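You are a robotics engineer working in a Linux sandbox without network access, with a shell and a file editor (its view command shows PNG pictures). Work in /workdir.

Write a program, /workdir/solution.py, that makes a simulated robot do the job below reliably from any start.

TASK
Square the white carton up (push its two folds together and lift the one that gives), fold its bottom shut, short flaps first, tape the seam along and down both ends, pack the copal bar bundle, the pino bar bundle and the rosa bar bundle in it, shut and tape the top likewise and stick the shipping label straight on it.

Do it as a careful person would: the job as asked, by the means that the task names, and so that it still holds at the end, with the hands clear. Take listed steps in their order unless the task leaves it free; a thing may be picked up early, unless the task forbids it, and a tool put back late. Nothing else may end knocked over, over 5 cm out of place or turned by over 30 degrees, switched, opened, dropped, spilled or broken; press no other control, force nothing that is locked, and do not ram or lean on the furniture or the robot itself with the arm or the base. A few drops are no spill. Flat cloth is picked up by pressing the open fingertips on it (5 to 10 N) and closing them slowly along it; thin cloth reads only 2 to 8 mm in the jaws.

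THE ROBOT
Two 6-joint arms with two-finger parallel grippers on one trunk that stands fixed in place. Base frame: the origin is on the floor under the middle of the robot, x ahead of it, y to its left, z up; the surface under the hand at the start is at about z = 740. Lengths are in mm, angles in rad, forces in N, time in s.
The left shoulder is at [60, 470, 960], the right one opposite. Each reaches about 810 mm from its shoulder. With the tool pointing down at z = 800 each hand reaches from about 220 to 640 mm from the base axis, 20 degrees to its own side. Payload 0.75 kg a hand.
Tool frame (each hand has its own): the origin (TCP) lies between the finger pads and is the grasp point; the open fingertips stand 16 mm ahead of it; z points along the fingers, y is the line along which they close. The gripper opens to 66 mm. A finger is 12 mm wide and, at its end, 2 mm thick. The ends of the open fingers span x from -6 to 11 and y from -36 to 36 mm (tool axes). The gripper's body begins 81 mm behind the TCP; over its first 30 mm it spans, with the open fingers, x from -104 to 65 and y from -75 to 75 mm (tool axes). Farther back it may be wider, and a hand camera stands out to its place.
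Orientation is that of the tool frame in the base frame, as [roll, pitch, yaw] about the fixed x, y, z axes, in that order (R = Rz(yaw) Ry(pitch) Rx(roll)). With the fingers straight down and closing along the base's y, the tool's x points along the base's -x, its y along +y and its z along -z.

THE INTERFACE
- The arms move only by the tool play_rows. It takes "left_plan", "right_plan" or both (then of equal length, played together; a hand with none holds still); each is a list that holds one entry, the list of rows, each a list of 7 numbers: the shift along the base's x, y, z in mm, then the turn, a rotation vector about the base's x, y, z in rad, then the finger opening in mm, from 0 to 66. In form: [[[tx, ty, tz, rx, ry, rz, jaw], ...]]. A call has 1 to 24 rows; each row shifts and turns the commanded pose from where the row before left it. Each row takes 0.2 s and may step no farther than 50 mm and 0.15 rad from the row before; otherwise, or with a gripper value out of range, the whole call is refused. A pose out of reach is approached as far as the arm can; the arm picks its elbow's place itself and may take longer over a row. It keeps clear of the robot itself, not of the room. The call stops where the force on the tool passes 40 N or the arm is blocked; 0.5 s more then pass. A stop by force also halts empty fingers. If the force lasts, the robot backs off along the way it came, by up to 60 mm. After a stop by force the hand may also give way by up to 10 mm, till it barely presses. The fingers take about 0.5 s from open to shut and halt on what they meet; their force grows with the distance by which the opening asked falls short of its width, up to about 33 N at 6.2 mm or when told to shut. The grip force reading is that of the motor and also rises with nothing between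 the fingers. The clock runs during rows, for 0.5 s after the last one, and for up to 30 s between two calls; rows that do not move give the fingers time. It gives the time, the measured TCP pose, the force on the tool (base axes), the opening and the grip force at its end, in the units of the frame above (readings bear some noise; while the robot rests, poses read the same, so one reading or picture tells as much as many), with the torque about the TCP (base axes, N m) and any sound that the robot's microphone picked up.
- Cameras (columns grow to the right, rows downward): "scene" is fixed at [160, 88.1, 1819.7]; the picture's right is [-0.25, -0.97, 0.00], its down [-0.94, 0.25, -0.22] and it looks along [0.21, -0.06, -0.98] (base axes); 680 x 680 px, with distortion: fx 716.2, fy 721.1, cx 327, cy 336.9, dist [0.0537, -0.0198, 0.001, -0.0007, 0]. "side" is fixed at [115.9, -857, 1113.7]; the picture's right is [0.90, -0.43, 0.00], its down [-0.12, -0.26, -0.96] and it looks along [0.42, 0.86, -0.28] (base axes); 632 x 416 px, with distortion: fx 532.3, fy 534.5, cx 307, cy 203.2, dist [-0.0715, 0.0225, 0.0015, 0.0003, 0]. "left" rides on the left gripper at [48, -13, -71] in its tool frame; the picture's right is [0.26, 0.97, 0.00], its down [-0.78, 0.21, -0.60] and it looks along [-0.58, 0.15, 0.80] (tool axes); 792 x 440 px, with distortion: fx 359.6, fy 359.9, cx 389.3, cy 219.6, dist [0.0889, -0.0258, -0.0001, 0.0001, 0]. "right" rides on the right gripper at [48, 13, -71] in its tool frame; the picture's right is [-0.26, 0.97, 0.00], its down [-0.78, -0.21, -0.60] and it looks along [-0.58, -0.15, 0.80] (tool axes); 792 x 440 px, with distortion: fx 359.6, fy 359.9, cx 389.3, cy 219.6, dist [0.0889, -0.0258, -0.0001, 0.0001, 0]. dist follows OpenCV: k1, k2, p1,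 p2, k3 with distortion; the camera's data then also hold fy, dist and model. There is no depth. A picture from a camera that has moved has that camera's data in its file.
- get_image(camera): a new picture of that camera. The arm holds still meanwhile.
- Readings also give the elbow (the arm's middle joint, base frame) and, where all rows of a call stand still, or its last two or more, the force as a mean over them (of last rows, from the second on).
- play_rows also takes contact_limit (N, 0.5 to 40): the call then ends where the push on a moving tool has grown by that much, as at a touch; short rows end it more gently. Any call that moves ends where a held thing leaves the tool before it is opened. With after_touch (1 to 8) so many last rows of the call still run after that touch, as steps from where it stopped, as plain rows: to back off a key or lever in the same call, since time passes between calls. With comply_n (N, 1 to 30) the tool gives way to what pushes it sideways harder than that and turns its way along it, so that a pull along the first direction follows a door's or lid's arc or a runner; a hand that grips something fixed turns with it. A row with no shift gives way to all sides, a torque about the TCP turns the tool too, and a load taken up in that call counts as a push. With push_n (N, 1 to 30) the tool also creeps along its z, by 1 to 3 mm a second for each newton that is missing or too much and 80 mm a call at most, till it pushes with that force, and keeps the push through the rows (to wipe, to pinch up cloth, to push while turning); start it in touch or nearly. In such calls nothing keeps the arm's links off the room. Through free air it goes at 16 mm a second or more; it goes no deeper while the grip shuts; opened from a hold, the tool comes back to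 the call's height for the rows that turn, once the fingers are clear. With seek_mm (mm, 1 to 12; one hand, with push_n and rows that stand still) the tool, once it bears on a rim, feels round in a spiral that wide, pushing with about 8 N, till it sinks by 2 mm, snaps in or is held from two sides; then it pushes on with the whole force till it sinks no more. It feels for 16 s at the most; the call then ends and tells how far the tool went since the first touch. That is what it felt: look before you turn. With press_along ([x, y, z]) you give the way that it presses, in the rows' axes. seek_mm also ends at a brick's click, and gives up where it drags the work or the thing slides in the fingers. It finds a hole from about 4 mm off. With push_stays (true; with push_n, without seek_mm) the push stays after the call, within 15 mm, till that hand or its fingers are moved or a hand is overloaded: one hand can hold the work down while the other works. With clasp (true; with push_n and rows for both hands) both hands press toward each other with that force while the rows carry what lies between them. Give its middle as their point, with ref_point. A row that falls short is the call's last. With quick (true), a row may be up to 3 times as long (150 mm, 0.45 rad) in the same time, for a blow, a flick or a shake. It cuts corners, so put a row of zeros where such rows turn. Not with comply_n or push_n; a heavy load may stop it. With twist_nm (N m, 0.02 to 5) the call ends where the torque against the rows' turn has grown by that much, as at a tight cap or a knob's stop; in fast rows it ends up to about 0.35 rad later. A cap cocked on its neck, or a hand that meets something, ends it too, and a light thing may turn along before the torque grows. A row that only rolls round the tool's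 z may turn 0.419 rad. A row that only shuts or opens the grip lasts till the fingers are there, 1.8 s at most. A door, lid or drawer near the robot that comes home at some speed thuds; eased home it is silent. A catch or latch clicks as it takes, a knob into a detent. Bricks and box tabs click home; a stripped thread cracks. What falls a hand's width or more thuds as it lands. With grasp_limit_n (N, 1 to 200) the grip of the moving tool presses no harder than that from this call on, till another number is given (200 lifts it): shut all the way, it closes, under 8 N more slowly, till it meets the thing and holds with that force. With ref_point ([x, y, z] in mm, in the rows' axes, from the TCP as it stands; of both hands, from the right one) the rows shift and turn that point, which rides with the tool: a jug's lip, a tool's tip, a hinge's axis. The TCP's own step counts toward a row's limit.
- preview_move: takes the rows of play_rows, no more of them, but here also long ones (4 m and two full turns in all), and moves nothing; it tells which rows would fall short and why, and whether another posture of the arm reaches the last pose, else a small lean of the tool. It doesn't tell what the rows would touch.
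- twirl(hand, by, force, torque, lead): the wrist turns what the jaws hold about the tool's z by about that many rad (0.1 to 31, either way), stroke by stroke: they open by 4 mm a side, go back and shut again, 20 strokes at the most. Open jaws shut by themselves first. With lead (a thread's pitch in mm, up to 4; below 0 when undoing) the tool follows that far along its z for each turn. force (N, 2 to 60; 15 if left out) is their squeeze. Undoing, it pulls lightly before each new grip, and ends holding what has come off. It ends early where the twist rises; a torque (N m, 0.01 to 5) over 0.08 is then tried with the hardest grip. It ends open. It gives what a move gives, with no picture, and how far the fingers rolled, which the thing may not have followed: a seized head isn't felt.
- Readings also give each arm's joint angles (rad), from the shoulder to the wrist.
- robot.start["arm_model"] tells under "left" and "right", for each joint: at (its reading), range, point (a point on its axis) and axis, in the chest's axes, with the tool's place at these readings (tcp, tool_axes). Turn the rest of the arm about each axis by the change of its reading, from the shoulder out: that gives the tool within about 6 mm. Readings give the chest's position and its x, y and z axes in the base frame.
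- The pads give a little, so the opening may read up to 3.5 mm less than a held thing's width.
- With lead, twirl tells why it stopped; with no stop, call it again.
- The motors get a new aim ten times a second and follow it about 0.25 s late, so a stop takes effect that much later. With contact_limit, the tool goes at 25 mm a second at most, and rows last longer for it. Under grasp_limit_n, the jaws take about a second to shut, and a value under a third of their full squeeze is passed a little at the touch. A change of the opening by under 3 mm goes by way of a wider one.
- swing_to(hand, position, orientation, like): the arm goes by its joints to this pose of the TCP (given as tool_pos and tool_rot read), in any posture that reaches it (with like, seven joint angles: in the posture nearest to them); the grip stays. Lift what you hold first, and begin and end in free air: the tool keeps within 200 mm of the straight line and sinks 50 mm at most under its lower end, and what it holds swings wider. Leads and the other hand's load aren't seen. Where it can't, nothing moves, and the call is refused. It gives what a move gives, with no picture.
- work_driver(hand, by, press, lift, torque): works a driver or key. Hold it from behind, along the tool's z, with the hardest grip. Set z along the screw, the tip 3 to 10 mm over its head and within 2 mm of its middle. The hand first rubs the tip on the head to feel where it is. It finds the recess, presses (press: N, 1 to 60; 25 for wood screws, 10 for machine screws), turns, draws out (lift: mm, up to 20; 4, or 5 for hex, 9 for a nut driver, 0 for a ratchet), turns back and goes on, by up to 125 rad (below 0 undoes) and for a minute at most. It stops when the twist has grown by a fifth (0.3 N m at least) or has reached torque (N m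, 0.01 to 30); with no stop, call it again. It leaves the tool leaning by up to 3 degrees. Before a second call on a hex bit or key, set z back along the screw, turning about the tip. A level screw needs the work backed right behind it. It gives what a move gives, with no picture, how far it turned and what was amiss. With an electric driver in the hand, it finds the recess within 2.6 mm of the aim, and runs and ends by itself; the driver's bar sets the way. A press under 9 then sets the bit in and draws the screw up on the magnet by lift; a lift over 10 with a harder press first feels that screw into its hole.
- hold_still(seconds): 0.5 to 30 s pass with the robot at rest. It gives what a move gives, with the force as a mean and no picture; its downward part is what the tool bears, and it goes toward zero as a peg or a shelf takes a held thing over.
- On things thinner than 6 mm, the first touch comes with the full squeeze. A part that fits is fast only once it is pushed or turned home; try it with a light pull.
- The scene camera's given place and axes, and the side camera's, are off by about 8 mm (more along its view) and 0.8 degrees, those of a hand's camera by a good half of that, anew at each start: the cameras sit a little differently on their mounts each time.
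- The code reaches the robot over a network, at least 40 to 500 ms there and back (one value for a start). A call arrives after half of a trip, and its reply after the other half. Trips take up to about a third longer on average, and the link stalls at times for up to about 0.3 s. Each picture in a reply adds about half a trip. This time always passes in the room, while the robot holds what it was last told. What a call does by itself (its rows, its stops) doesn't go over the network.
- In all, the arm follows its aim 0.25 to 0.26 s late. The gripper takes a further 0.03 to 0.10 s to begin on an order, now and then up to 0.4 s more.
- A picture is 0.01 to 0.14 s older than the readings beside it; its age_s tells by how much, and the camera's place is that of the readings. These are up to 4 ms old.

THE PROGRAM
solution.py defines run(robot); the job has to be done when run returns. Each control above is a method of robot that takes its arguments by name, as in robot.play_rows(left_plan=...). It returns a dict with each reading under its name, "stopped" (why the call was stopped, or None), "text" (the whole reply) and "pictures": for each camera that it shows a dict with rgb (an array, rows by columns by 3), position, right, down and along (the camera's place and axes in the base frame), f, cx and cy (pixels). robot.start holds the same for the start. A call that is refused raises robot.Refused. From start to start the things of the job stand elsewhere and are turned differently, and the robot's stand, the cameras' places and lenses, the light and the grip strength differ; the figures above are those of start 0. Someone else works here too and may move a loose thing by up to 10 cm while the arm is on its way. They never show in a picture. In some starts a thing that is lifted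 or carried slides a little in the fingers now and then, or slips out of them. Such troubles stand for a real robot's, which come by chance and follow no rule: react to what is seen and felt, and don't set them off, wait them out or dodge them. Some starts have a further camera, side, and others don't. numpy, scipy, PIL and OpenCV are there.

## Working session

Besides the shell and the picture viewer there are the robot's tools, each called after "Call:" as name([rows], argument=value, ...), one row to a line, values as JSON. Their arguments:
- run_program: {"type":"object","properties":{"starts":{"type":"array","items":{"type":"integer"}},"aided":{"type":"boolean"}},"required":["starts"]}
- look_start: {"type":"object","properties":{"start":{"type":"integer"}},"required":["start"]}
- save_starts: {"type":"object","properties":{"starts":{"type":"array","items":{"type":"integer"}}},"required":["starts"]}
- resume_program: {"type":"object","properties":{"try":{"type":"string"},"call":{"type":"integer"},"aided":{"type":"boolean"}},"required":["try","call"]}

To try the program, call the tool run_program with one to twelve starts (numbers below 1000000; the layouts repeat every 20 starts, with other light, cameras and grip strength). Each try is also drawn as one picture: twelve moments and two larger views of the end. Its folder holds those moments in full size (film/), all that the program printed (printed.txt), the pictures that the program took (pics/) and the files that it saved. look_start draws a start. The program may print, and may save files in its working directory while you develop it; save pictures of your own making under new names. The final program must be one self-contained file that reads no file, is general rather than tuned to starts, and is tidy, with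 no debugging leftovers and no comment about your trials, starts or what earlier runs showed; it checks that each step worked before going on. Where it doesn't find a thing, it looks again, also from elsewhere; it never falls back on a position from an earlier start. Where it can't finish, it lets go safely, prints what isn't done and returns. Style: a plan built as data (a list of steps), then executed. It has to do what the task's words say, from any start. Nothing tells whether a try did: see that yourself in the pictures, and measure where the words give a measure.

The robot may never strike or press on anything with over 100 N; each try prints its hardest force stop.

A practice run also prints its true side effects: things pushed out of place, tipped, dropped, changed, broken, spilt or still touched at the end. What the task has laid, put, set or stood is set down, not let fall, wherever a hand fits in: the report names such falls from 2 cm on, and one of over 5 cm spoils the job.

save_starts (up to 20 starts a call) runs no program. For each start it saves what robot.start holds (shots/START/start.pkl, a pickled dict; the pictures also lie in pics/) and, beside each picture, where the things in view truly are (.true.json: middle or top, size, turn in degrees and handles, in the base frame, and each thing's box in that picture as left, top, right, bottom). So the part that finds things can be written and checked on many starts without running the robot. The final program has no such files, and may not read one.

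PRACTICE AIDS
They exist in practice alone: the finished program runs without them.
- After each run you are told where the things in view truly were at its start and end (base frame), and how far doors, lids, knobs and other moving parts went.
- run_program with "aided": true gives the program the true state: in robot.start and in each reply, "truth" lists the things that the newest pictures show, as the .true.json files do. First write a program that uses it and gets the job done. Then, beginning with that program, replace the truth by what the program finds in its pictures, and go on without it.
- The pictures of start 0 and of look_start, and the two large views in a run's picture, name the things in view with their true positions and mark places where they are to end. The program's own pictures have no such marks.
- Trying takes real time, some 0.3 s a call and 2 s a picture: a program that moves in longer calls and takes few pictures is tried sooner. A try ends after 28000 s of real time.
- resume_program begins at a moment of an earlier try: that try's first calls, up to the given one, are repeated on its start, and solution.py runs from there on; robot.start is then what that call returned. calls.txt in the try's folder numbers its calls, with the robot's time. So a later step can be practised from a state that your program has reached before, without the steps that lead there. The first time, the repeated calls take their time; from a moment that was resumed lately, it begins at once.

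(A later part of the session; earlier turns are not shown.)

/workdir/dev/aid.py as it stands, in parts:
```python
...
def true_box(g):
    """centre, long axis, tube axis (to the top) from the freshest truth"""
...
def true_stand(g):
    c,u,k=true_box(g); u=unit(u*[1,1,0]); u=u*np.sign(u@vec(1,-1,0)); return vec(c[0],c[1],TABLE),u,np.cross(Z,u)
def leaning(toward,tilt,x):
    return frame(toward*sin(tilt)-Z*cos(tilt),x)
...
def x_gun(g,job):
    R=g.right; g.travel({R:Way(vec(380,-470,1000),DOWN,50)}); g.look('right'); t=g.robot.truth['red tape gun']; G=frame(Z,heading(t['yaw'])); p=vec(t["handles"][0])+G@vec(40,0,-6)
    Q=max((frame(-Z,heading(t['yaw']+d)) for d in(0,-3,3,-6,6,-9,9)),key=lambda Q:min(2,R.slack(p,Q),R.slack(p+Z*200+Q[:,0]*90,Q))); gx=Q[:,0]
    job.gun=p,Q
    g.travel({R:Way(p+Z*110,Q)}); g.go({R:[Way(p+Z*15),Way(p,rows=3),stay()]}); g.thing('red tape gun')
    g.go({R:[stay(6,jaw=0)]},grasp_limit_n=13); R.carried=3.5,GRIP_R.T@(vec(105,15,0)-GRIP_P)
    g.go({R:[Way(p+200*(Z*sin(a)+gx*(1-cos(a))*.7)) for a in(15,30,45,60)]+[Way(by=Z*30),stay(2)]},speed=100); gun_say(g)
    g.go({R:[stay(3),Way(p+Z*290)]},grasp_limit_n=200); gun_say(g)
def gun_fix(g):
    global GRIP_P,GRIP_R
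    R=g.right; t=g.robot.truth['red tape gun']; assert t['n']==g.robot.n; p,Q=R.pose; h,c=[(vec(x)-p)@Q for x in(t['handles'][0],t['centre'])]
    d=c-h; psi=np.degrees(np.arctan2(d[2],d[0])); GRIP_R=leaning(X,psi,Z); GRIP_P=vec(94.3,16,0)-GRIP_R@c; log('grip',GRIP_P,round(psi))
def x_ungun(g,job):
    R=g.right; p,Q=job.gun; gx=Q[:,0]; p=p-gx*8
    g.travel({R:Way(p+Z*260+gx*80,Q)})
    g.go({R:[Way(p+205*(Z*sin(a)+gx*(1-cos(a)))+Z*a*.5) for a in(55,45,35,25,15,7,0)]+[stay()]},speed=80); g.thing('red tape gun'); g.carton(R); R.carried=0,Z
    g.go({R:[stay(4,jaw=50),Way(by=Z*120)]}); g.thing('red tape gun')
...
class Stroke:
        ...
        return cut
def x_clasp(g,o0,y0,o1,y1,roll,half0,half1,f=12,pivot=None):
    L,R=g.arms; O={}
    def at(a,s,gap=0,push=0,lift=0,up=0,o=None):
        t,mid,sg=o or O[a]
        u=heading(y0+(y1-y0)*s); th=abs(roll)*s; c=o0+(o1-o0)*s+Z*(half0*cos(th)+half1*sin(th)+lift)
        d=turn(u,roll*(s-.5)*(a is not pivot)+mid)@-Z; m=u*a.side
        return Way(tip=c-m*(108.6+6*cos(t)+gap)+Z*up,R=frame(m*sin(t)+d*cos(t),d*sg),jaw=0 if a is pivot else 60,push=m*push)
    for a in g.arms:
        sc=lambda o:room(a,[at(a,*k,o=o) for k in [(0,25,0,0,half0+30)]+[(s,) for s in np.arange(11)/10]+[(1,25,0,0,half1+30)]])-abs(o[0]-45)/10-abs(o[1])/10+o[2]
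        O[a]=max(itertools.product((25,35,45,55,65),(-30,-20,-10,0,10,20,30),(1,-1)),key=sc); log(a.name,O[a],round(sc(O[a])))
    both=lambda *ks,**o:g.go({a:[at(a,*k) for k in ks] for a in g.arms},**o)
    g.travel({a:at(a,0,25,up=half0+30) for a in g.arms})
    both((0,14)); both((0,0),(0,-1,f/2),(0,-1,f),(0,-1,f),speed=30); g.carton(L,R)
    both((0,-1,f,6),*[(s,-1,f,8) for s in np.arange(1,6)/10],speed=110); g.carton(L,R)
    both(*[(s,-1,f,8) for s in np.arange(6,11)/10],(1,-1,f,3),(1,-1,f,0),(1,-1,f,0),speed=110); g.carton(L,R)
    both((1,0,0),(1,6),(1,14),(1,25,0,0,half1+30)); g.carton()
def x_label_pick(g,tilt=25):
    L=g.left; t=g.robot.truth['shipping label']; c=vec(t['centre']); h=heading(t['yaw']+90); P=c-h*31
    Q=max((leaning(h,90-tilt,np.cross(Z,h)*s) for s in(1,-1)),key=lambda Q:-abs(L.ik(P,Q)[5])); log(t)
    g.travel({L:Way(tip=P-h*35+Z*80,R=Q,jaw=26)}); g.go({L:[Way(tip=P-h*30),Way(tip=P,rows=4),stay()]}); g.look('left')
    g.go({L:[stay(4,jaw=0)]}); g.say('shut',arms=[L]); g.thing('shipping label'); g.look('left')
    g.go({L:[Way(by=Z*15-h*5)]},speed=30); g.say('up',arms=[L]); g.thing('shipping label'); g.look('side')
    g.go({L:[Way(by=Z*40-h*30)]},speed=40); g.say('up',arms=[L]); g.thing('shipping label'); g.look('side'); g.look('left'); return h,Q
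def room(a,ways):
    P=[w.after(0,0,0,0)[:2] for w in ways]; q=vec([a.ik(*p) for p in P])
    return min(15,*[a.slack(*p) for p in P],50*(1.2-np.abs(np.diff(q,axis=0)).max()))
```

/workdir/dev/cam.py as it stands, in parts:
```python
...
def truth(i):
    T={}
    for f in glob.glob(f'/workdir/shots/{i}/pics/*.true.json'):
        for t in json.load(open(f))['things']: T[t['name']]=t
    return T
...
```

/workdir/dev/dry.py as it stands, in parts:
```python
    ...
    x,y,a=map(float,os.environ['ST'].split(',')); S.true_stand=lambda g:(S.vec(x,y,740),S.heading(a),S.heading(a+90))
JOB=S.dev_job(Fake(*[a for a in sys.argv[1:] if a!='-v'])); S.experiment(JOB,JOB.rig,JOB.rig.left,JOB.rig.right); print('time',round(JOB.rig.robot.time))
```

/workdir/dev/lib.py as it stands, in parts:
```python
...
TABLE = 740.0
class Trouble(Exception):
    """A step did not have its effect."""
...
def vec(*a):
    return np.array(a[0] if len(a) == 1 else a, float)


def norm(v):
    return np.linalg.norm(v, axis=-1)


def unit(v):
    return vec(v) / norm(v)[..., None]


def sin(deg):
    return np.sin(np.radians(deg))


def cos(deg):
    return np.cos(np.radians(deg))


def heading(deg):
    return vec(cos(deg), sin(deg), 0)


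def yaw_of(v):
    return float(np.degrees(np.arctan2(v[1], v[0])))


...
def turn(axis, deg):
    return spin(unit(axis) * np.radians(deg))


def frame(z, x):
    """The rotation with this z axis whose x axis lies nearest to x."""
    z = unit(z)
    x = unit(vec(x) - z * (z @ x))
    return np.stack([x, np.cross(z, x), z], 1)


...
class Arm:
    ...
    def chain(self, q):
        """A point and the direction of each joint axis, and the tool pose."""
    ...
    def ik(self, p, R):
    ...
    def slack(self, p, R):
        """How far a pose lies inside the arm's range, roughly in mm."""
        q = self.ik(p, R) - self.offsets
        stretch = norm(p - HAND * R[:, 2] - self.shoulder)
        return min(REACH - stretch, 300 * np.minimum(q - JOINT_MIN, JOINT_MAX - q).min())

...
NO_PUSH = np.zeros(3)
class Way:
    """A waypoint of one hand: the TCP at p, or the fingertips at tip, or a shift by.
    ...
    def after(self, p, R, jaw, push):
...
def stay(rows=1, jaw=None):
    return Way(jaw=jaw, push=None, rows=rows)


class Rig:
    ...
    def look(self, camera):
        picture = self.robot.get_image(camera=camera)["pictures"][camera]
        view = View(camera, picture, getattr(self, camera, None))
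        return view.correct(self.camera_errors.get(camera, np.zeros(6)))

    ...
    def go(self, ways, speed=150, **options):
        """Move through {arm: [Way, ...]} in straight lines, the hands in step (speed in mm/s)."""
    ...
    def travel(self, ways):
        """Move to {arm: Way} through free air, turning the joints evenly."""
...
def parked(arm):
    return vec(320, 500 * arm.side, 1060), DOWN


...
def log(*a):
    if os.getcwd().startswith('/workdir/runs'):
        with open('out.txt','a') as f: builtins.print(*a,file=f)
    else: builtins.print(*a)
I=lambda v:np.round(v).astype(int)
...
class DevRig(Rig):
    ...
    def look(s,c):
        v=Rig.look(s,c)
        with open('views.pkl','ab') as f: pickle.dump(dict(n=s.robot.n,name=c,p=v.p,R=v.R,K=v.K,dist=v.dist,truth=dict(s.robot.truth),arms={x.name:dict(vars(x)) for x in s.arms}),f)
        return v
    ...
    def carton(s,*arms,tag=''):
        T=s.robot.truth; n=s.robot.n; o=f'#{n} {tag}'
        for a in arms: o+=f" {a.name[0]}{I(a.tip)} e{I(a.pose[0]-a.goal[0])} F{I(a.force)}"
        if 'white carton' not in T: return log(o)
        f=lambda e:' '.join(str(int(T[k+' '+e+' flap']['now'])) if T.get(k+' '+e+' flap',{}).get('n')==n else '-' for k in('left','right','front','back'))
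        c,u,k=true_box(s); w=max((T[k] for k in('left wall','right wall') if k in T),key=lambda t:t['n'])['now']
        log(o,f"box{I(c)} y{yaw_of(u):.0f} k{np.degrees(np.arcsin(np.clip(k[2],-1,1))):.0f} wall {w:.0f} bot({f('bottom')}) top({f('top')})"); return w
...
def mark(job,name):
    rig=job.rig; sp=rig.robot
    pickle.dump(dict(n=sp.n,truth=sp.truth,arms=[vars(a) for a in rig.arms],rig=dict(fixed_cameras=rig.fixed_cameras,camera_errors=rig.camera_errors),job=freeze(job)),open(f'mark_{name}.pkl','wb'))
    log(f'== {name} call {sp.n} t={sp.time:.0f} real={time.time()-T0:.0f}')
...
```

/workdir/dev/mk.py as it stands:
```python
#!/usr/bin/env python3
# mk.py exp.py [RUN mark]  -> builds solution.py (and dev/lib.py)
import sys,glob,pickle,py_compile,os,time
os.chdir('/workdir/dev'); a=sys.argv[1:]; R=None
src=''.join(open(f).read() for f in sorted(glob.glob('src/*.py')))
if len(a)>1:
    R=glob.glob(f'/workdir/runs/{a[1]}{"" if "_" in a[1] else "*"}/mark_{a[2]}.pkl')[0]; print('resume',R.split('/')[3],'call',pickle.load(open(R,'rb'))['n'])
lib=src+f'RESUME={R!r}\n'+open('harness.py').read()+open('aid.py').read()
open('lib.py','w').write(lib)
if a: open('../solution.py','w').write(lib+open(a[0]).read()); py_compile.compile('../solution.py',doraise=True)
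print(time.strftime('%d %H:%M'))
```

```bash
cd /workdir/dev
cat > src/35_room.py <<'E'
# ---------------------------------------------------------------- room to move

class Block:
    """A cuboid: its middle, its axes and its half sizes."""

    def __init__(self, p, R, half):
        self.p, self.R, self.half = vec(p), R, vec(half)

    def distance(self, points):
        d = np.abs((points - self.p) @ self.R) - self.half
        return norm(np.maximum(d, 0)) + np.minimum(d.max(-1), 0)

    def points(self, count=2):
        """A grid of points that fills the block."""
        return self.p + vec(list(itertools.product(np.linspace(-1, 1, count), repeat=3))) * self.half @ self.R.T


BENCH = Block((500, 0, TABLE - 100), np.eye(3), (900, 1500, 100))
STAND = Block((-115, 0, 733), np.eye(3), (300, 700, 100))
FINGER_BALLS = vec((3, 4, -8, 8), (6, 8, -28, 11), (9, 11, -50, 14), (10, 14, -72, 17))
HAND_BALLS = vec(*((0, y, -96, 15) for y in (-60, -35, 35, 60)),
                 *((x, y, -96, 15) for x in (-20, 20) for y in (-25, 0, 25)),
                 (48, 13, -83, 17), (48, -13, -83, 17), (-52, 0, -118, 22), (-84, 0, -108, 24),
                 (0, 0, -130, 32), (0, 0, -165, 28), (0, 0, -200, 32))


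def balls(arm, p, R, jaw):
    """Centres and radii of spheres that stand for a hand, less its fingertips, and its forearm."""
    finger = FINGER_BALLS + [0, jaw / 2, 0, 0]
    hand = np.r_[finger, finger * [1, -1, 1, 1], HAND_BALLS]
    elbow, wrist = arm.chain(arm.ik(p, R))[0][2:4]
    return np.r_[p + hand[:, :3] @ R.T, np.linspace(elbow, wrist, 6)[:5]], np.r_[hand[:, 3], [30] * 5]


def room(ways, blocks=(), enough=-np.inf):
    """The least margin, in mm, by which {arm: [Way, ...]} stay in reach and clear of things."""
    states = {arm: (*arm.goal, arm.jaw, NO_PUSH) for arm in ways}
    joints, least = {}, np.inf
    for leg in itertools.zip_longest(*ways.values(), fillvalue=stay()):
        bodies = []
        for arm, way in zip(ways, leg):
            p, R, jaw, _ = states[arm] = way.after(*states[arm])
            q = arm.ik(p, R)
            least = min(least, arm.slack(p, R), 60 * (1.3 - np.abs(q - joints.get(arm, q)).max()))
            if least < enough:
                return least
            joints[arm] = q
            centres, radii = balls(arm, p, R, jaw)
            bodies.append((centres, radii))
            least = min(least, *((b.distance(centres) - radii).min() for b in (BENCH, STAND, *blocks)))
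        for (a, ra), (b, rb) in itertools.combinations(bodies, 2):
            least = min(least, (norm(a[:, None] - b) - ra[:, None] - rb).min())
    return least


def choose(what, margin, options, wanted=10):
    """The first of the options whose margin is as wanted, or else the one with the most."""
    best, most = None, -np.inf
    for option in options:
        found = margin(option, most)
        if found > most:
            best, most = option, found
        if most >= wanted:
            break
    if most < 0:
        raise Trouble(f"there is no room to {what}")
    return best


def mixes(*choices):
    """All combinations of the choices, those of early entries first."""
    picks = sorted(itertools.product(*(range(len(c)) for c in choices)), key=sum)
    return [tuple(c[i] for c, i in zip(choices, pick)) for pick in picks]


E
python3 - <<'E'
s=open('aid.py').read()
s=s[:s.index("def x_clasp")]+s[s.index("def x_label_pick"):s.index("def room(")]
s+='''_choose=choose
def choose(what,margin,options,wanted=10):
    t=time.time(); o=_choose(what,lambda o,e:margin(o,e-1000)+1000,options,wanted+1000); m=margin(o,-np.inf)
    log('  ',what,[getattr(x,'name',None) or np.round(x).astype(int).tolist() for x in o],f'm{m:.0f}',f'{time.time()-t:.0f}s' if time.time()-t>1 else '')
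    if m<0 and not os.getcwd().startswith('/tmp/dry'): raise Trouble('there is no room to '+what)
    return o
def x_tape(g,job,H):
    L,R=g.arms; x_gun(g,job); o,u,n=true_stand(g); T=-u; do=Stroke(g,o,T,H)
    g.travel({R:do.W(-150,30,5)}); g.go({R:[stay(2)],L:[Way(push=-Z*22)]}); gun_fix(g)
    do((-134,-42,-25),speed=100,say=False); do((-108,-42,-25,7),(-108,-10,-25,7,3),(-106,8,-25,6,3),(-103,16,-24,4,2),(-96,16,-22,3,0),(-92,11,-20,2,-6),speed=30)
    do((-50,11,-12,3,-6)); assert R.width<22.6
    P=o+n*54+T*20+Z*(H+5); Q=leaning(heading(yaw_of(u)-60),48,-Z)
    g.go({L:[Way(by=Z*25),Way(tip=P+Z*25,R=Q,jaw=0),Way(tip=P+Z*2),Way(tip=P,push=-Z*20,rows=2)]},speed=90)
    do((20,11,-12,2,-6),(90,11,30,2,-6),speed=50)
    do((112,10,45,2,-4),(122,6,50,1,-4),(125,0,52,0,-2),speed=25); do((113,-2,54,-7),speed=25); do((113,-34,54,-7,-2),speed=25)
    if not do((114,-40,35,-4),(116,-40,22,-4)): do((150,-40,20),(185,60,5),speed=80)
    do((160,-30,10),(170,50,5),speed=100,say=False); x_ungun(g,job)
def x_pinch(g,a,lo,p,zs,roll,ends,hold=False,jaw=34):
    """box frame (u,k,u x k); p grip point; zs candidate tool z (box frame); ends: (xy,yaw)"""
    c0,u0,k0=true_box(g); u0=unit(u0*[1,1,0]); u0=u0*np.sign(u0@vec(1,-2,0)); y0=yaw_of(u0); r0=90*round(np.degrees(np.arctan2(k0[2],k0@np.cross(Z,u0)))/90)
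    C=vec(list(itertools.product((-108,108),(lo,113),(-68.6,68.6))))
    def build(o):
        (x1,y1,w1),z,sg=o; Q0=frame(z,np.cross(X,z)*sg)
        def at(t,back=0,lift=0,**k):
            u=heading(y0+(w1-y0)*t); B=turn(u,r0+roll*t)@frame(Z,u); c=c0+(vec(x1,y1,0)-c0)*t; c[2]=TABLE-(C@B[2]).min()+lift
            return Way(tip=c+B@(p-back*Q0[:,2]),R=B@Q0,**k)
        return [at(0,65,110,jaw=jaw),at(0,65),at(0)]+[at(t,lift=1+4*t) for t in np.arange(1,11)/10]+[at(1,55,15,jaw=30),at(1,55,70)]
    W=build(choose('roll',lambda o,e:room({a:build(o)},(),e),mixes(ends,zs,(1,-1))))
    g.travel({a:W[0]}); 
    if hold: W[2].push=unit(W[2].R[:,2]*[1,1,0])*5
    g.go({a:W[1:3]+[stay(),stay(3,jaw=0)]},speed=80); g.carton(a,tag=a.width)
    if hold: g.go({g.left:[Way(by=Z*30),Way(by=Z*80+Y*130)],a:[Way()]})
    g.go({a:W[3:13]+[stay()]}); g.carton(a)
    g.go({a:[stay(3,jaw=30)]+W[13:]}); g.carton()
def x_spread(g,H=98):
    L,R=g.arms; o,u,n=true_stand(g)
    def build(a,opt):
        t,w,r=opt; d=n*a.side; Q=leaning(turn(Z,w)@-d,t,-Z)@turn(Z,r)
        def F(th,f=0,up=0,gap=6):
            m=d*cos(th)-Z*sin(th); return Way(tip=o+d*66.8+Z*(H+up)+48*(Z*cos(th)+d*sin(th))-gap*m,R=Q,jaw=0,push=m*f)
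        return [F(0,0,70,26),F(0,0,0,26),F(0,0,0,14),F(20,4,0,9)]+[F(t,7) for t in(40,60,80,100,110)]+[F(90,3),F(60,0,0,15),F(60,0,90,15)]
    W={a:build(a,choose('spread',lambda o,e:room({a:build(a,o)},(),e),mixes((30,40),(0,25,-25,50),(180,90,-90) if a is R else(0,90,-90)))) for a in g.arms}; log('both',room(W))
    g.travel({a:W[a][0] for a in W}); g.go({a:W[a][1:9]+[stay(8)] for a in W},speed=80); g.carton(L,R); g.go({a:W[a][9:] for a in W}); g.carton()
def x_pack(g,name,side):
    L,R=g.arms; o,u,n=true_stand(g); t=g.robot.truth[name+' bar bundle']; c=vec(t['centre']); b=heading(t['yaw']+90)
    walls=[Block(o+u*s*106.8+Z*80,frame(Z,u),(2,66,80)) for s in(1,-1)]+[Block(o+n*s*66.8+Z*49,frame(Z,u),(106,2,49)) for s in(1,-1)]
    def build(opt):
        lean,off,sg=opt; Q=leaning(X,lean,-X); p=vec(off,0,-1); A=frame(Z,b*sg); B=turn(u,18*side)@frame(Z,u); P=o+n*41*side+Z*(21+4*abs(side))
        return [Way(tip=c+A@p+Z*100,R=A@Q,jaw=50),Way(tip=c+A@p),Way(tip=c+A@p+Z*195,jaw=34)],[Way(tip=o+n*15*side+B@p+Z*205,R=B@Q,jaw=34),Way(tip=P+B@p+Z*25-n*side*2),Way(tip=P+B@p)]
    A,B=build(choose('pack',lambda o,e:min(room({L:build(o)[0]},(),e),room({L:build(o)[1]},walls,e)),mixes((10,20,28),(0,20,-20),(1,-1)),3))
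    for w in A[2:]+B: w.jaw=None
    g.travel({L:A[0]}); g.go({L:[A[1],stay(2),stay(4,jaw=0)]},speed=100); g.go({L:A[2:]}); g.carton(L,tag=L.width); g.travel({L:B[0]}); g.go({L:B[1:]+[stay()]},speed=100); g.carton(L); g.look('left')
    g.go({L:[stay(4,jaw=40),Way(by=-L.goal[1][:,2]*25),B[0]]},speed=100); t=g.robot.truth[name+' bar bundle']; log(name,I((vec(t['centre'])-o)@frame(Z,u)),t['yaw']+90-yaw_of(u),t['tilt'])
'''
open('aid.py','w').write(s)
s=open('dry.py').read()
s=s.replace("JOB=S.dev_job","""def setbox(x,y,a,r):
    u=S.heading(a); S.true_box=lambda g:(S.vec(x,y,800),u,S.turn(u,r)@S.heading(a+90)); S.true_stand=lambda g:(S.vec(x,y,740),u,S.heading(a+90))
S.assume=setbox
JOB=S.dev_job""")
open('dry.py','w').write(s)
E
echo "def assume(*a): pass" >> aid.py
cat > e47.py <<'E'
def experiment(job,g,L,R):
    assume(375,-140,-37,-90); x_tape(g,job,163); mark(job,'back')
    x_pinch(g,R,-50,vec(106.8,95,-44),[vec(0,sin(e),cos(e)) for e in(30,38,22)],-90,[(380,-130,w) for w in(-50,-65,-80,-95)],hold=True,jaw=28)
    assume(380,-130,-65,-180)
    x_pinch(g,R,-50,vec(106.8,86,4),[vec(0,-cos(e),sin(e)) for e in(45,35,55)],-90,[(350,-115,w) for w in(-45,-55,-65,-80,-95)])
    assume(350,-115,-50,90); x_spread(g); g.travel({R:Way(*parked(R))})
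    for name,side in(('copal',-1),('pino',1),('rosa',0)): x_pack(g,name,side)
    g.carton(); g.look('left'); mark(job,'packed')
E
./mk.py e47.py 031 long; python3 dry.py 4 2>&1| grep -v "^#\|gun" | cut -c1-150
```

```text
resume 031_start4 call 142
23 00:58
== back call 166 t=74 real=0
   roll [[380, -130, -50], [0, 0, 1], -1] m2 
SLACK 2 right [ 398.4 -286.4  792. ] [0.19, 0.53, 2.49, 2.35, 0.96, -3.04] g.go({a:W[1:3]+[stay(),stay(3,jaw=0)]},speed=80); g.carton(a,tag=a.width)
SLACK 4 right [ 425.5 -250.5  766. ] [0.3, 0.65, 2.34, 2.46, 0.93, -3.03] if hold: g.go({g.left:[Way(by=Z*30),Way(by=Z*80+Y*130)],a:[Way()]})
   roll [[350, -115, -95], [0, -1, 1], 1] m-13 
   spread [30, 50, 0] m13 
   spread [30, 0, 180] m36 
both 13.478588869271903
   pack [20, 0, 1] m0 
SLACK 0 left [ 338.3 -117.7  958.3] [1.06, 0.91, 0.53, 0.23, 1.3, 0.23] g.travel({L:A[0]}); g.go({L:[A[1],stay(2),stay(4,jaw=0)]},speed=100); g.go({L:
SLACK 0 left [ 338.3 -117.7  958.3] [1.06, 0.91, 0.53, 0.23, 1.3, 0.23] g.go({L:[stay(4,jaw=40),Way(by=-L.goal[1][:,2]*25),B[0]]},speed=100); t=g.robo
copal [-134  115   13] 59.0 0
   pack [28, 0, 1] m-2 
SLACK 5 left [ 342.5 -109.7  953.7] [1.06, 0.87, 0.61, 0.19, 1.26, 0.28] g.travel({L:A[0]}); g.go({L:[A[1],stay(2),stay(4,jaw=0)]},speed=100); g.go({L
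pino [-237  132   13] 30.0 0
   pack [28, 0, 1] m-1 
rosa [-345  219   13] 259.0 0
== packed call 205 t=200 real=1
time 200
```

```bash
cd /workdir; ls; ls dev dev/src; wc -l dev/src/* dev/*.py
```

```text
__pycache__
dev
pics
runs
shots
solution.py
start0
v
dev:
aid.py
cam.py
dry.py
e20.py
e21.py
e23.py
e27.py
e28.py
e30.py
e31.py
e32.py
e33.py
e35.py
e37.py
e38.py
e39.py
e40.py
e41.py
e42.py
e43.py
e44.py
e45.py
e46.py
e47.py
harness.py
lib.py
loc.py
mk.py
o
off.py
old
res.py
show.py
src
vw.py

dev/src:
00_head.py
10_arm.py
20_cam.py
30_rig.py
35_room.py
50_start.py
    82 dev/src/00_head.py
    93 dev/src/10_arm.py
   108 dev/src/20_cam.py
   141 dev/src/30_rig.py
    75 dev/src/35_room.py
    38 dev/src/50_start.py
   161 dev/aid.py
    41 dev/cam.py
    31 dev/dry.py
    10 dev/e20.py
    19 dev/e21.py
    42 dev/e23.py
    27 dev/e27.py
    25 dev/e28.py
     5 dev/e30.py
     3 dev/e31.py
    10 dev/e32.py
    11 dev/e33.py
    26 dev/e35.py
     6 dev/e37.py
    17 dev/e38.py
    13 dev/e39.py
    21 dev/e40.py
    19 dev/e41.py
    19 dev/e42.py
    18 dev/e43.py
    21 dev/e44.py
    10 dev/e45.py
     6 dev/e46.py
     8 dev/e47.py
    82 dev/harness.py
   781 dev/lib.py
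    41 dev/loc.py
    11 dev/mk.py
    14 dev/off.py
     9 dev/res.py
    12 dev/show.py
    18 dev/vw.py
  2074 total
```

```bash
cd /workdir/dev; cat src/00_head.py src/10_arm.py src/20_cam.py
```

```text
"""Erect, pack, seal and label a folding carton with two arms.

Lengths are in mm and poses are (position, rotation matrix) in the base frame.
The job is the list of steps PLAN at the end of the file; run() executes it.
"""
import itertools

import cv2
import numpy as np
from scipy import ndimage
from scipy.optimize import least_squares
from scipy.spatial.transform import Rotation

X, Y, Z = np.eye(3)
TABLE = 740.0


class Trouble(Exception):
    """A step did not have its effect."""


# ---------------------------------------------------------------- geometry

def vec(*a):
    return np.array(a[0] if len(a) == 1 else a, float)


def norm(v):
    return np.linalg.norm(v, axis=-1)


def unit(v):
    return vec(v) / norm(v)[..., None]


def sin(deg):
    return np.sin(np.radians(deg))


def cos(deg):
    return np.cos(np.radians(deg))


def heading(deg):
    return vec(cos(deg), sin(deg), 0)


def yaw_of(v):
    return float(np.degrees(np.arctan2(v[1], v[0])))


def wrap(deg, period=360):
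    return (deg + period / 2) % period - period / 2


def spin(rotvec):
    return Rotation.from_rotvec(rotvec).as_matrix()


def rotvec(R):
    return Rotation.from_matrix(R).as_rotvec()


def turn(axis, deg):
    return spin(unit(axis) * np.radians(deg))


def frame(z, x):
    """The rotation with this z axis whose x axis lies nearest to x."""
    z = unit(z)
    x = unit(vec(x) - z * (z @ x))
    return np.stack([x, np.cross(z, x), z], 1)


def about_y(a):
    return vec([np.cos(a), 0, np.sin(a)], [0, 1, 0], [-np.sin(a), 0, np.cos(a)])


def about_z(a):
    return vec([np.cos(a), -np.sin(a), 0], [np.sin(a), np.cos(a), 0], [0, 0, 1])


# ---------------------------------------------------------------- arms

UPPER_ARM = vec(59.55, 0, 300)
FOREARM = 300.0
HAND = 199.8
TIP = 16.0
REACH = 598.0
JOINT_MIN = vec(-3.0, -1.7, 0.06, -3.0, 0.12, -3.02)
JOINT_MAX = vec(3.0, 1.19, 3.05, 3.0, 2.16, 3.02)
FRICTION = vec(3, 5, 5, 6, 4.5, 7) / 1000             # rad by which a joint stops short
LOAD_FRICTION = vec(0, 2.3, 1.2, 0, 0, 0) / 1000      # and more, per N m that it carries
COMPLIANCE = vec(5, 3.9, 1.7, 11, 4.5, 15) / 1000     # rad by which a joint yields per N m


class Arm:
    """Kinematics of one arm, with the joint offsets found by calibration."""

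    def __init__(self, name, side):
        self.name = name
        self.side = side
        self.shoulder = vec(60, 470 * side, 960)
        self.offsets = np.zeros(6)   # true joint angles minus their readings
        self.read = None             # joint readings
        self.aim = None              # pose that the robot is being told
        self.goal = None             # true pose that the hand is meant to have
        self.lead = np.zeros(6)      # way in which each joint last moved
        self.trim = np.zeros(6)
        self.jaw = 66.0
        self.push = np.zeros(3)      # force that the fingertips are meant to exert
        self.carried = 0.0, Z        # weight in the hand and its place in the tool frame

    def chain(self, q):
        """A point and the direction of each joint axis, and the tool pose."""
        s = -self.side
        upper = about_z(s * q[0]) @ about_y(q[1])
        elbow = self.shoulder + upper @ UPPER_ARM
        fore = upper @ about_y(q[2]) @ about_z(s * q[3])
        wrist = elbow + FOREARM * fore[:, 2]
        R = fore @ about_y(q[4]) @ about_z(s * q[5])
        points = vec(self.shoulder, self.shoulder, elbow, wrist, wrist, wrist)
        axes = vec(s * Z, upper[:, 1], upper[:, 1], s * fore[:, 2], fore[:, 1], s * R[:, 2])
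        return points, axes, (wrist + HAND * R[:, 2], R)

    def fk(self, q):
        return self.chain(q)[2]

    def ik(self, p, R):
        s = -self.side
        w = p - HAND * R[:, 2] - self.shoulder
        upper, d = norm(UPPER_ARM), np.clip(norm(w), 50, 605)
        pan, dip = np.arctan2(w[1], w[0]), np.arctan2(norm(w[:2]), w[2])
        lift = dip - np.arccos((upper**2 + d**2 - FOREARM**2) / (2 * upper * d))
        lift -= np.arctan2(UPPER_ARM[0], UPPER_ARM[2])
        fore = dip + np.arccos((FOREARM**2 + d**2 - upper**2) / (2 * FOREARM * d))
        M = (about_z(pan) @ about_y(fore)).T @ R
        return vec(s * pan, lift, fore - lift, s * np.arctan2(M[1, 2], M[0, 2]),
                   np.arccos(np.clip(M[2, 2], -1, 1)), s * np.arctan2(M[2, 1], -M[2, 0]))

    def slack(self, p, R):
        """How far a pose lies inside the arm's range, roughly in mm."""
        q = self.ik(p, R) - self.offsets
        stretch = norm(p - HAND * R[:, 2] - self.shoulder)
        return min(REACH - stretch, 300 * np.minimum(q - JOINT_MIN, JOINT_MAX - q).min())

    def load(self, q, push):
        """Torque on each joint from the weights and from a push of the fingertips."""
        points, axes, (p, R) = self.chain(q)
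        shoulder, elbow, wrist = points[1:4]
        forces = ((2, -7.8 * Z, 0.3 * shoulder + 0.7 * elbow), (3, -7.4 * Z, 0.35 * elbow + 0.65 * wrist),
                  (6, -7.3 * Z, wrist + R @ vec(-10, 0, 95)), (6, -push, p + TIP * R[:, 2]),
                  (6, -self.carried[0] * Z, p + R @ self.carried[1]))
        return sum((np.cross(at - points, force) * axes).sum(1) * (np.arange(6) < joints)
                   for joints, force, at in forces) / 1000

    @property
    def pose(self):
        return self.fk(self.read + self.offsets)

    @property
    def tip(self):
        p, R = self.pose
        return p + TIP * R[:, 2]

    def aim_for(self, p, R, push):
        """Take on a new goal; give the aim that makes up for the joints' friction and give."""
        q = self.ik(p, R)
        self.lead = np.clip(self.lead + (q - self.ik(*self.goal)) / 0.0015, -1, 1)
        self.goal, self.push = (p, R), push
        load = self.load(q, push)
        friction = FRICTION + LOAD_FRICTION * np.abs(load)
        return self.fk(q - self.offsets + self.trim + friction * self.lead - COMPLIANCE * load)


# ---------------------------------------------------------------- cameras

class View:
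    """A picture and the place from which it was taken."""

    def __init__(self, name, picture, arm):
        self.name, self.arm = name, arm
        self.rgb = np.ascontiguousarray(picture["rgb"], np.uint8)
        self.K = vec([picture["f"], 0, picture["cx"]],
                     [0, picture.get("fy", picture["f"]), picture["cy"]], [0, 0, 1])
        self.dist = vec(picture.get("dist", [0] * 5))
        self.p = vec(picture["position"])
        self.R = frame(picture["along"], picture["right"])
        self.mount = self.p, self.R
        if arm:
            self.read = arm.read
            p, R = arm.fk(arm.read)
            self.mount = R.T @ (self.p - p), R.T @ self.R

    def correct(self, error):
        """Apply the camera's mounting error and its arm's joint offsets."""
        self.p, self.R = self.mount[0] + error[:3], spin(error[3:]) @ self.mount[1]
        if self.arm:
            p, R = self.arm.fk(self.read + self.arm.offsets)
            self.p, self.R = p + R @ self.p, R @ self.R
        return self

    def bearings(self, pixels):
        n = cv2.undistortPoints(vec(pixels).reshape(-1, 1, 2), self.K, self.dist)[:, 0]
        return unit(np.c_[n, np.ones(len(n))])

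    def project(self, points):
        c = (points - self.p) @ self.R
        depth = np.maximum(c[..., 2], 1e-3)
        x, y = c[..., 0] / depth, c[..., 1] / depth
        k1, k2, p1, p2, k3 = self.dist
        r2 = np.minimum(x * x + y * y, 2.5)
        s = 1 + r2 * (k1 + r2 * (k2 + r2 * k3)) + 2 * np.clip(p1 * y + p2 * x, -0.1, 0.1)
        return np.stack([x * s + p2 * r2, y * s + p1 * r2], -1) * self.K.diagonal()[:2] + self.K[:2, 2]


def features(view):
    grey = cv2.cvtColor(view.rgb, cv2.COLOR_RGB2GRAY)
    grey = cv2.resize(grey, None, fx=2, fy=2, interpolation=cv2.INTER_CUBIC)
    keys, looks = cv2.SIFT_create(1500, contrastThreshold=0.015).detectAndCompute(grey, None)
    if len(keys) < 20:
        return None
    pixels = vec([k.pt for k in keys]) / 2 - 0.375
    return view.bearings(pixels), np.sqrt(looks / looks.sum(1, keepdims=True))


def shared_rays(a, b):
    """Bearings of the features that two pictures have in common."""
    score = a[1] @ b[1].T
    best = score.argmax(1)
    second, first = np.partition(score, -2, axis=1)[:, -2:].T
    keep = (1 - first < 0.56 * (1 - second)) & (score.argmax(0)[best] == np.arange(len(best)))
    ra, rb = a[0][keep], b[0][best[keep]]
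    if len(ra) < 15:
        return None
    _, agree = cv2.findEssentialMat(ra[:, :2] / ra[:, 2:], rb[:, :2] / rb[:, 2:], np.eye(3),
                                    cv2.RANSAC, 0.99, 1 / 400)
    if agree is None or np.count_nonzero(agree) < 14:
        return None
    pick = np.flatnonzero(agree)
    pick = pick[::len(pick) // 60 + 1]
    return ra[pick], rb[pick]


def fit_errors(views, arms):
    """Find the joint offsets and camera errors that make the rays of all views meet.

    Sets the arms' offsets; gives the errors by camera and the median miss in rad.
    """
    found = [features(v) for v in views]
    pairs = [(i, j, shared_rays(found[i], found[j]))
             for i, j in itertools.combinations(range(len(views)), 2) if found[i] and found[j]]
    pairs = [(np.full(len(r[0]), i), np.full(len(r[0]), j), *r) for i, j, r in pairs if r]
    if len(pairs) < len(views):
        raise Trouble("the pictures have too little in common")
    i, j, ra, rb = (np.concatenate(column) for column in zip(*pairs))
    names = sorted({v.name for v in views})
    joint_spread = vec(20, 5, 5, 40, 40, 40) / 1000

    def errors(x):
        for arm, z in zip(arms, x.reshape(-1, 6)):
            arm.offsets = z * joint_spread
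        on_hand = [arm.name for arm in arms]
        return {n: z * np.repeat([3, 0.006] if n in on_hand else [10, 0.012], 3)
                for n, z in zip(names, x.reshape(-1, 6)[len(arms):])}

    def misses(x):
        e = errors(x)
        p = vec([v.correct(e[v.name]).p for v in views])
        R = vec([v.R for v in views])
        a, b = np.einsum("nij,nj->ni", R[i], ra), np.einsum("nij,nj->ni", R[j], rb)
        na, nb = np.cross(p[j] - p[i], a), np.cross(p[j] - p[i], b)
        return (na * b).sum(1) / np.hypot(norm(na), norm(nb))

    x = np.zeros(6 * (len(arms) + len(names)))
    for scale in (0.06, 0.02, 0.008, 0.003, 0.0015, 0.001, 0.001, 0.001):
        r = misses(x)
        J = np.stack([(misses(x + 1e-4 * e) - r) / 1e-4 for e in np.eye(len(x))], 1)
        w = 0.1 / (scale**2 + r**2)
        x -= np.linalg.solve(J.T @ (J * w[:, None]) + np.eye(len(x)), J.T @ (r * w) + x)
    return errors(x), float(np.median(np.abs(misses(x))))
```

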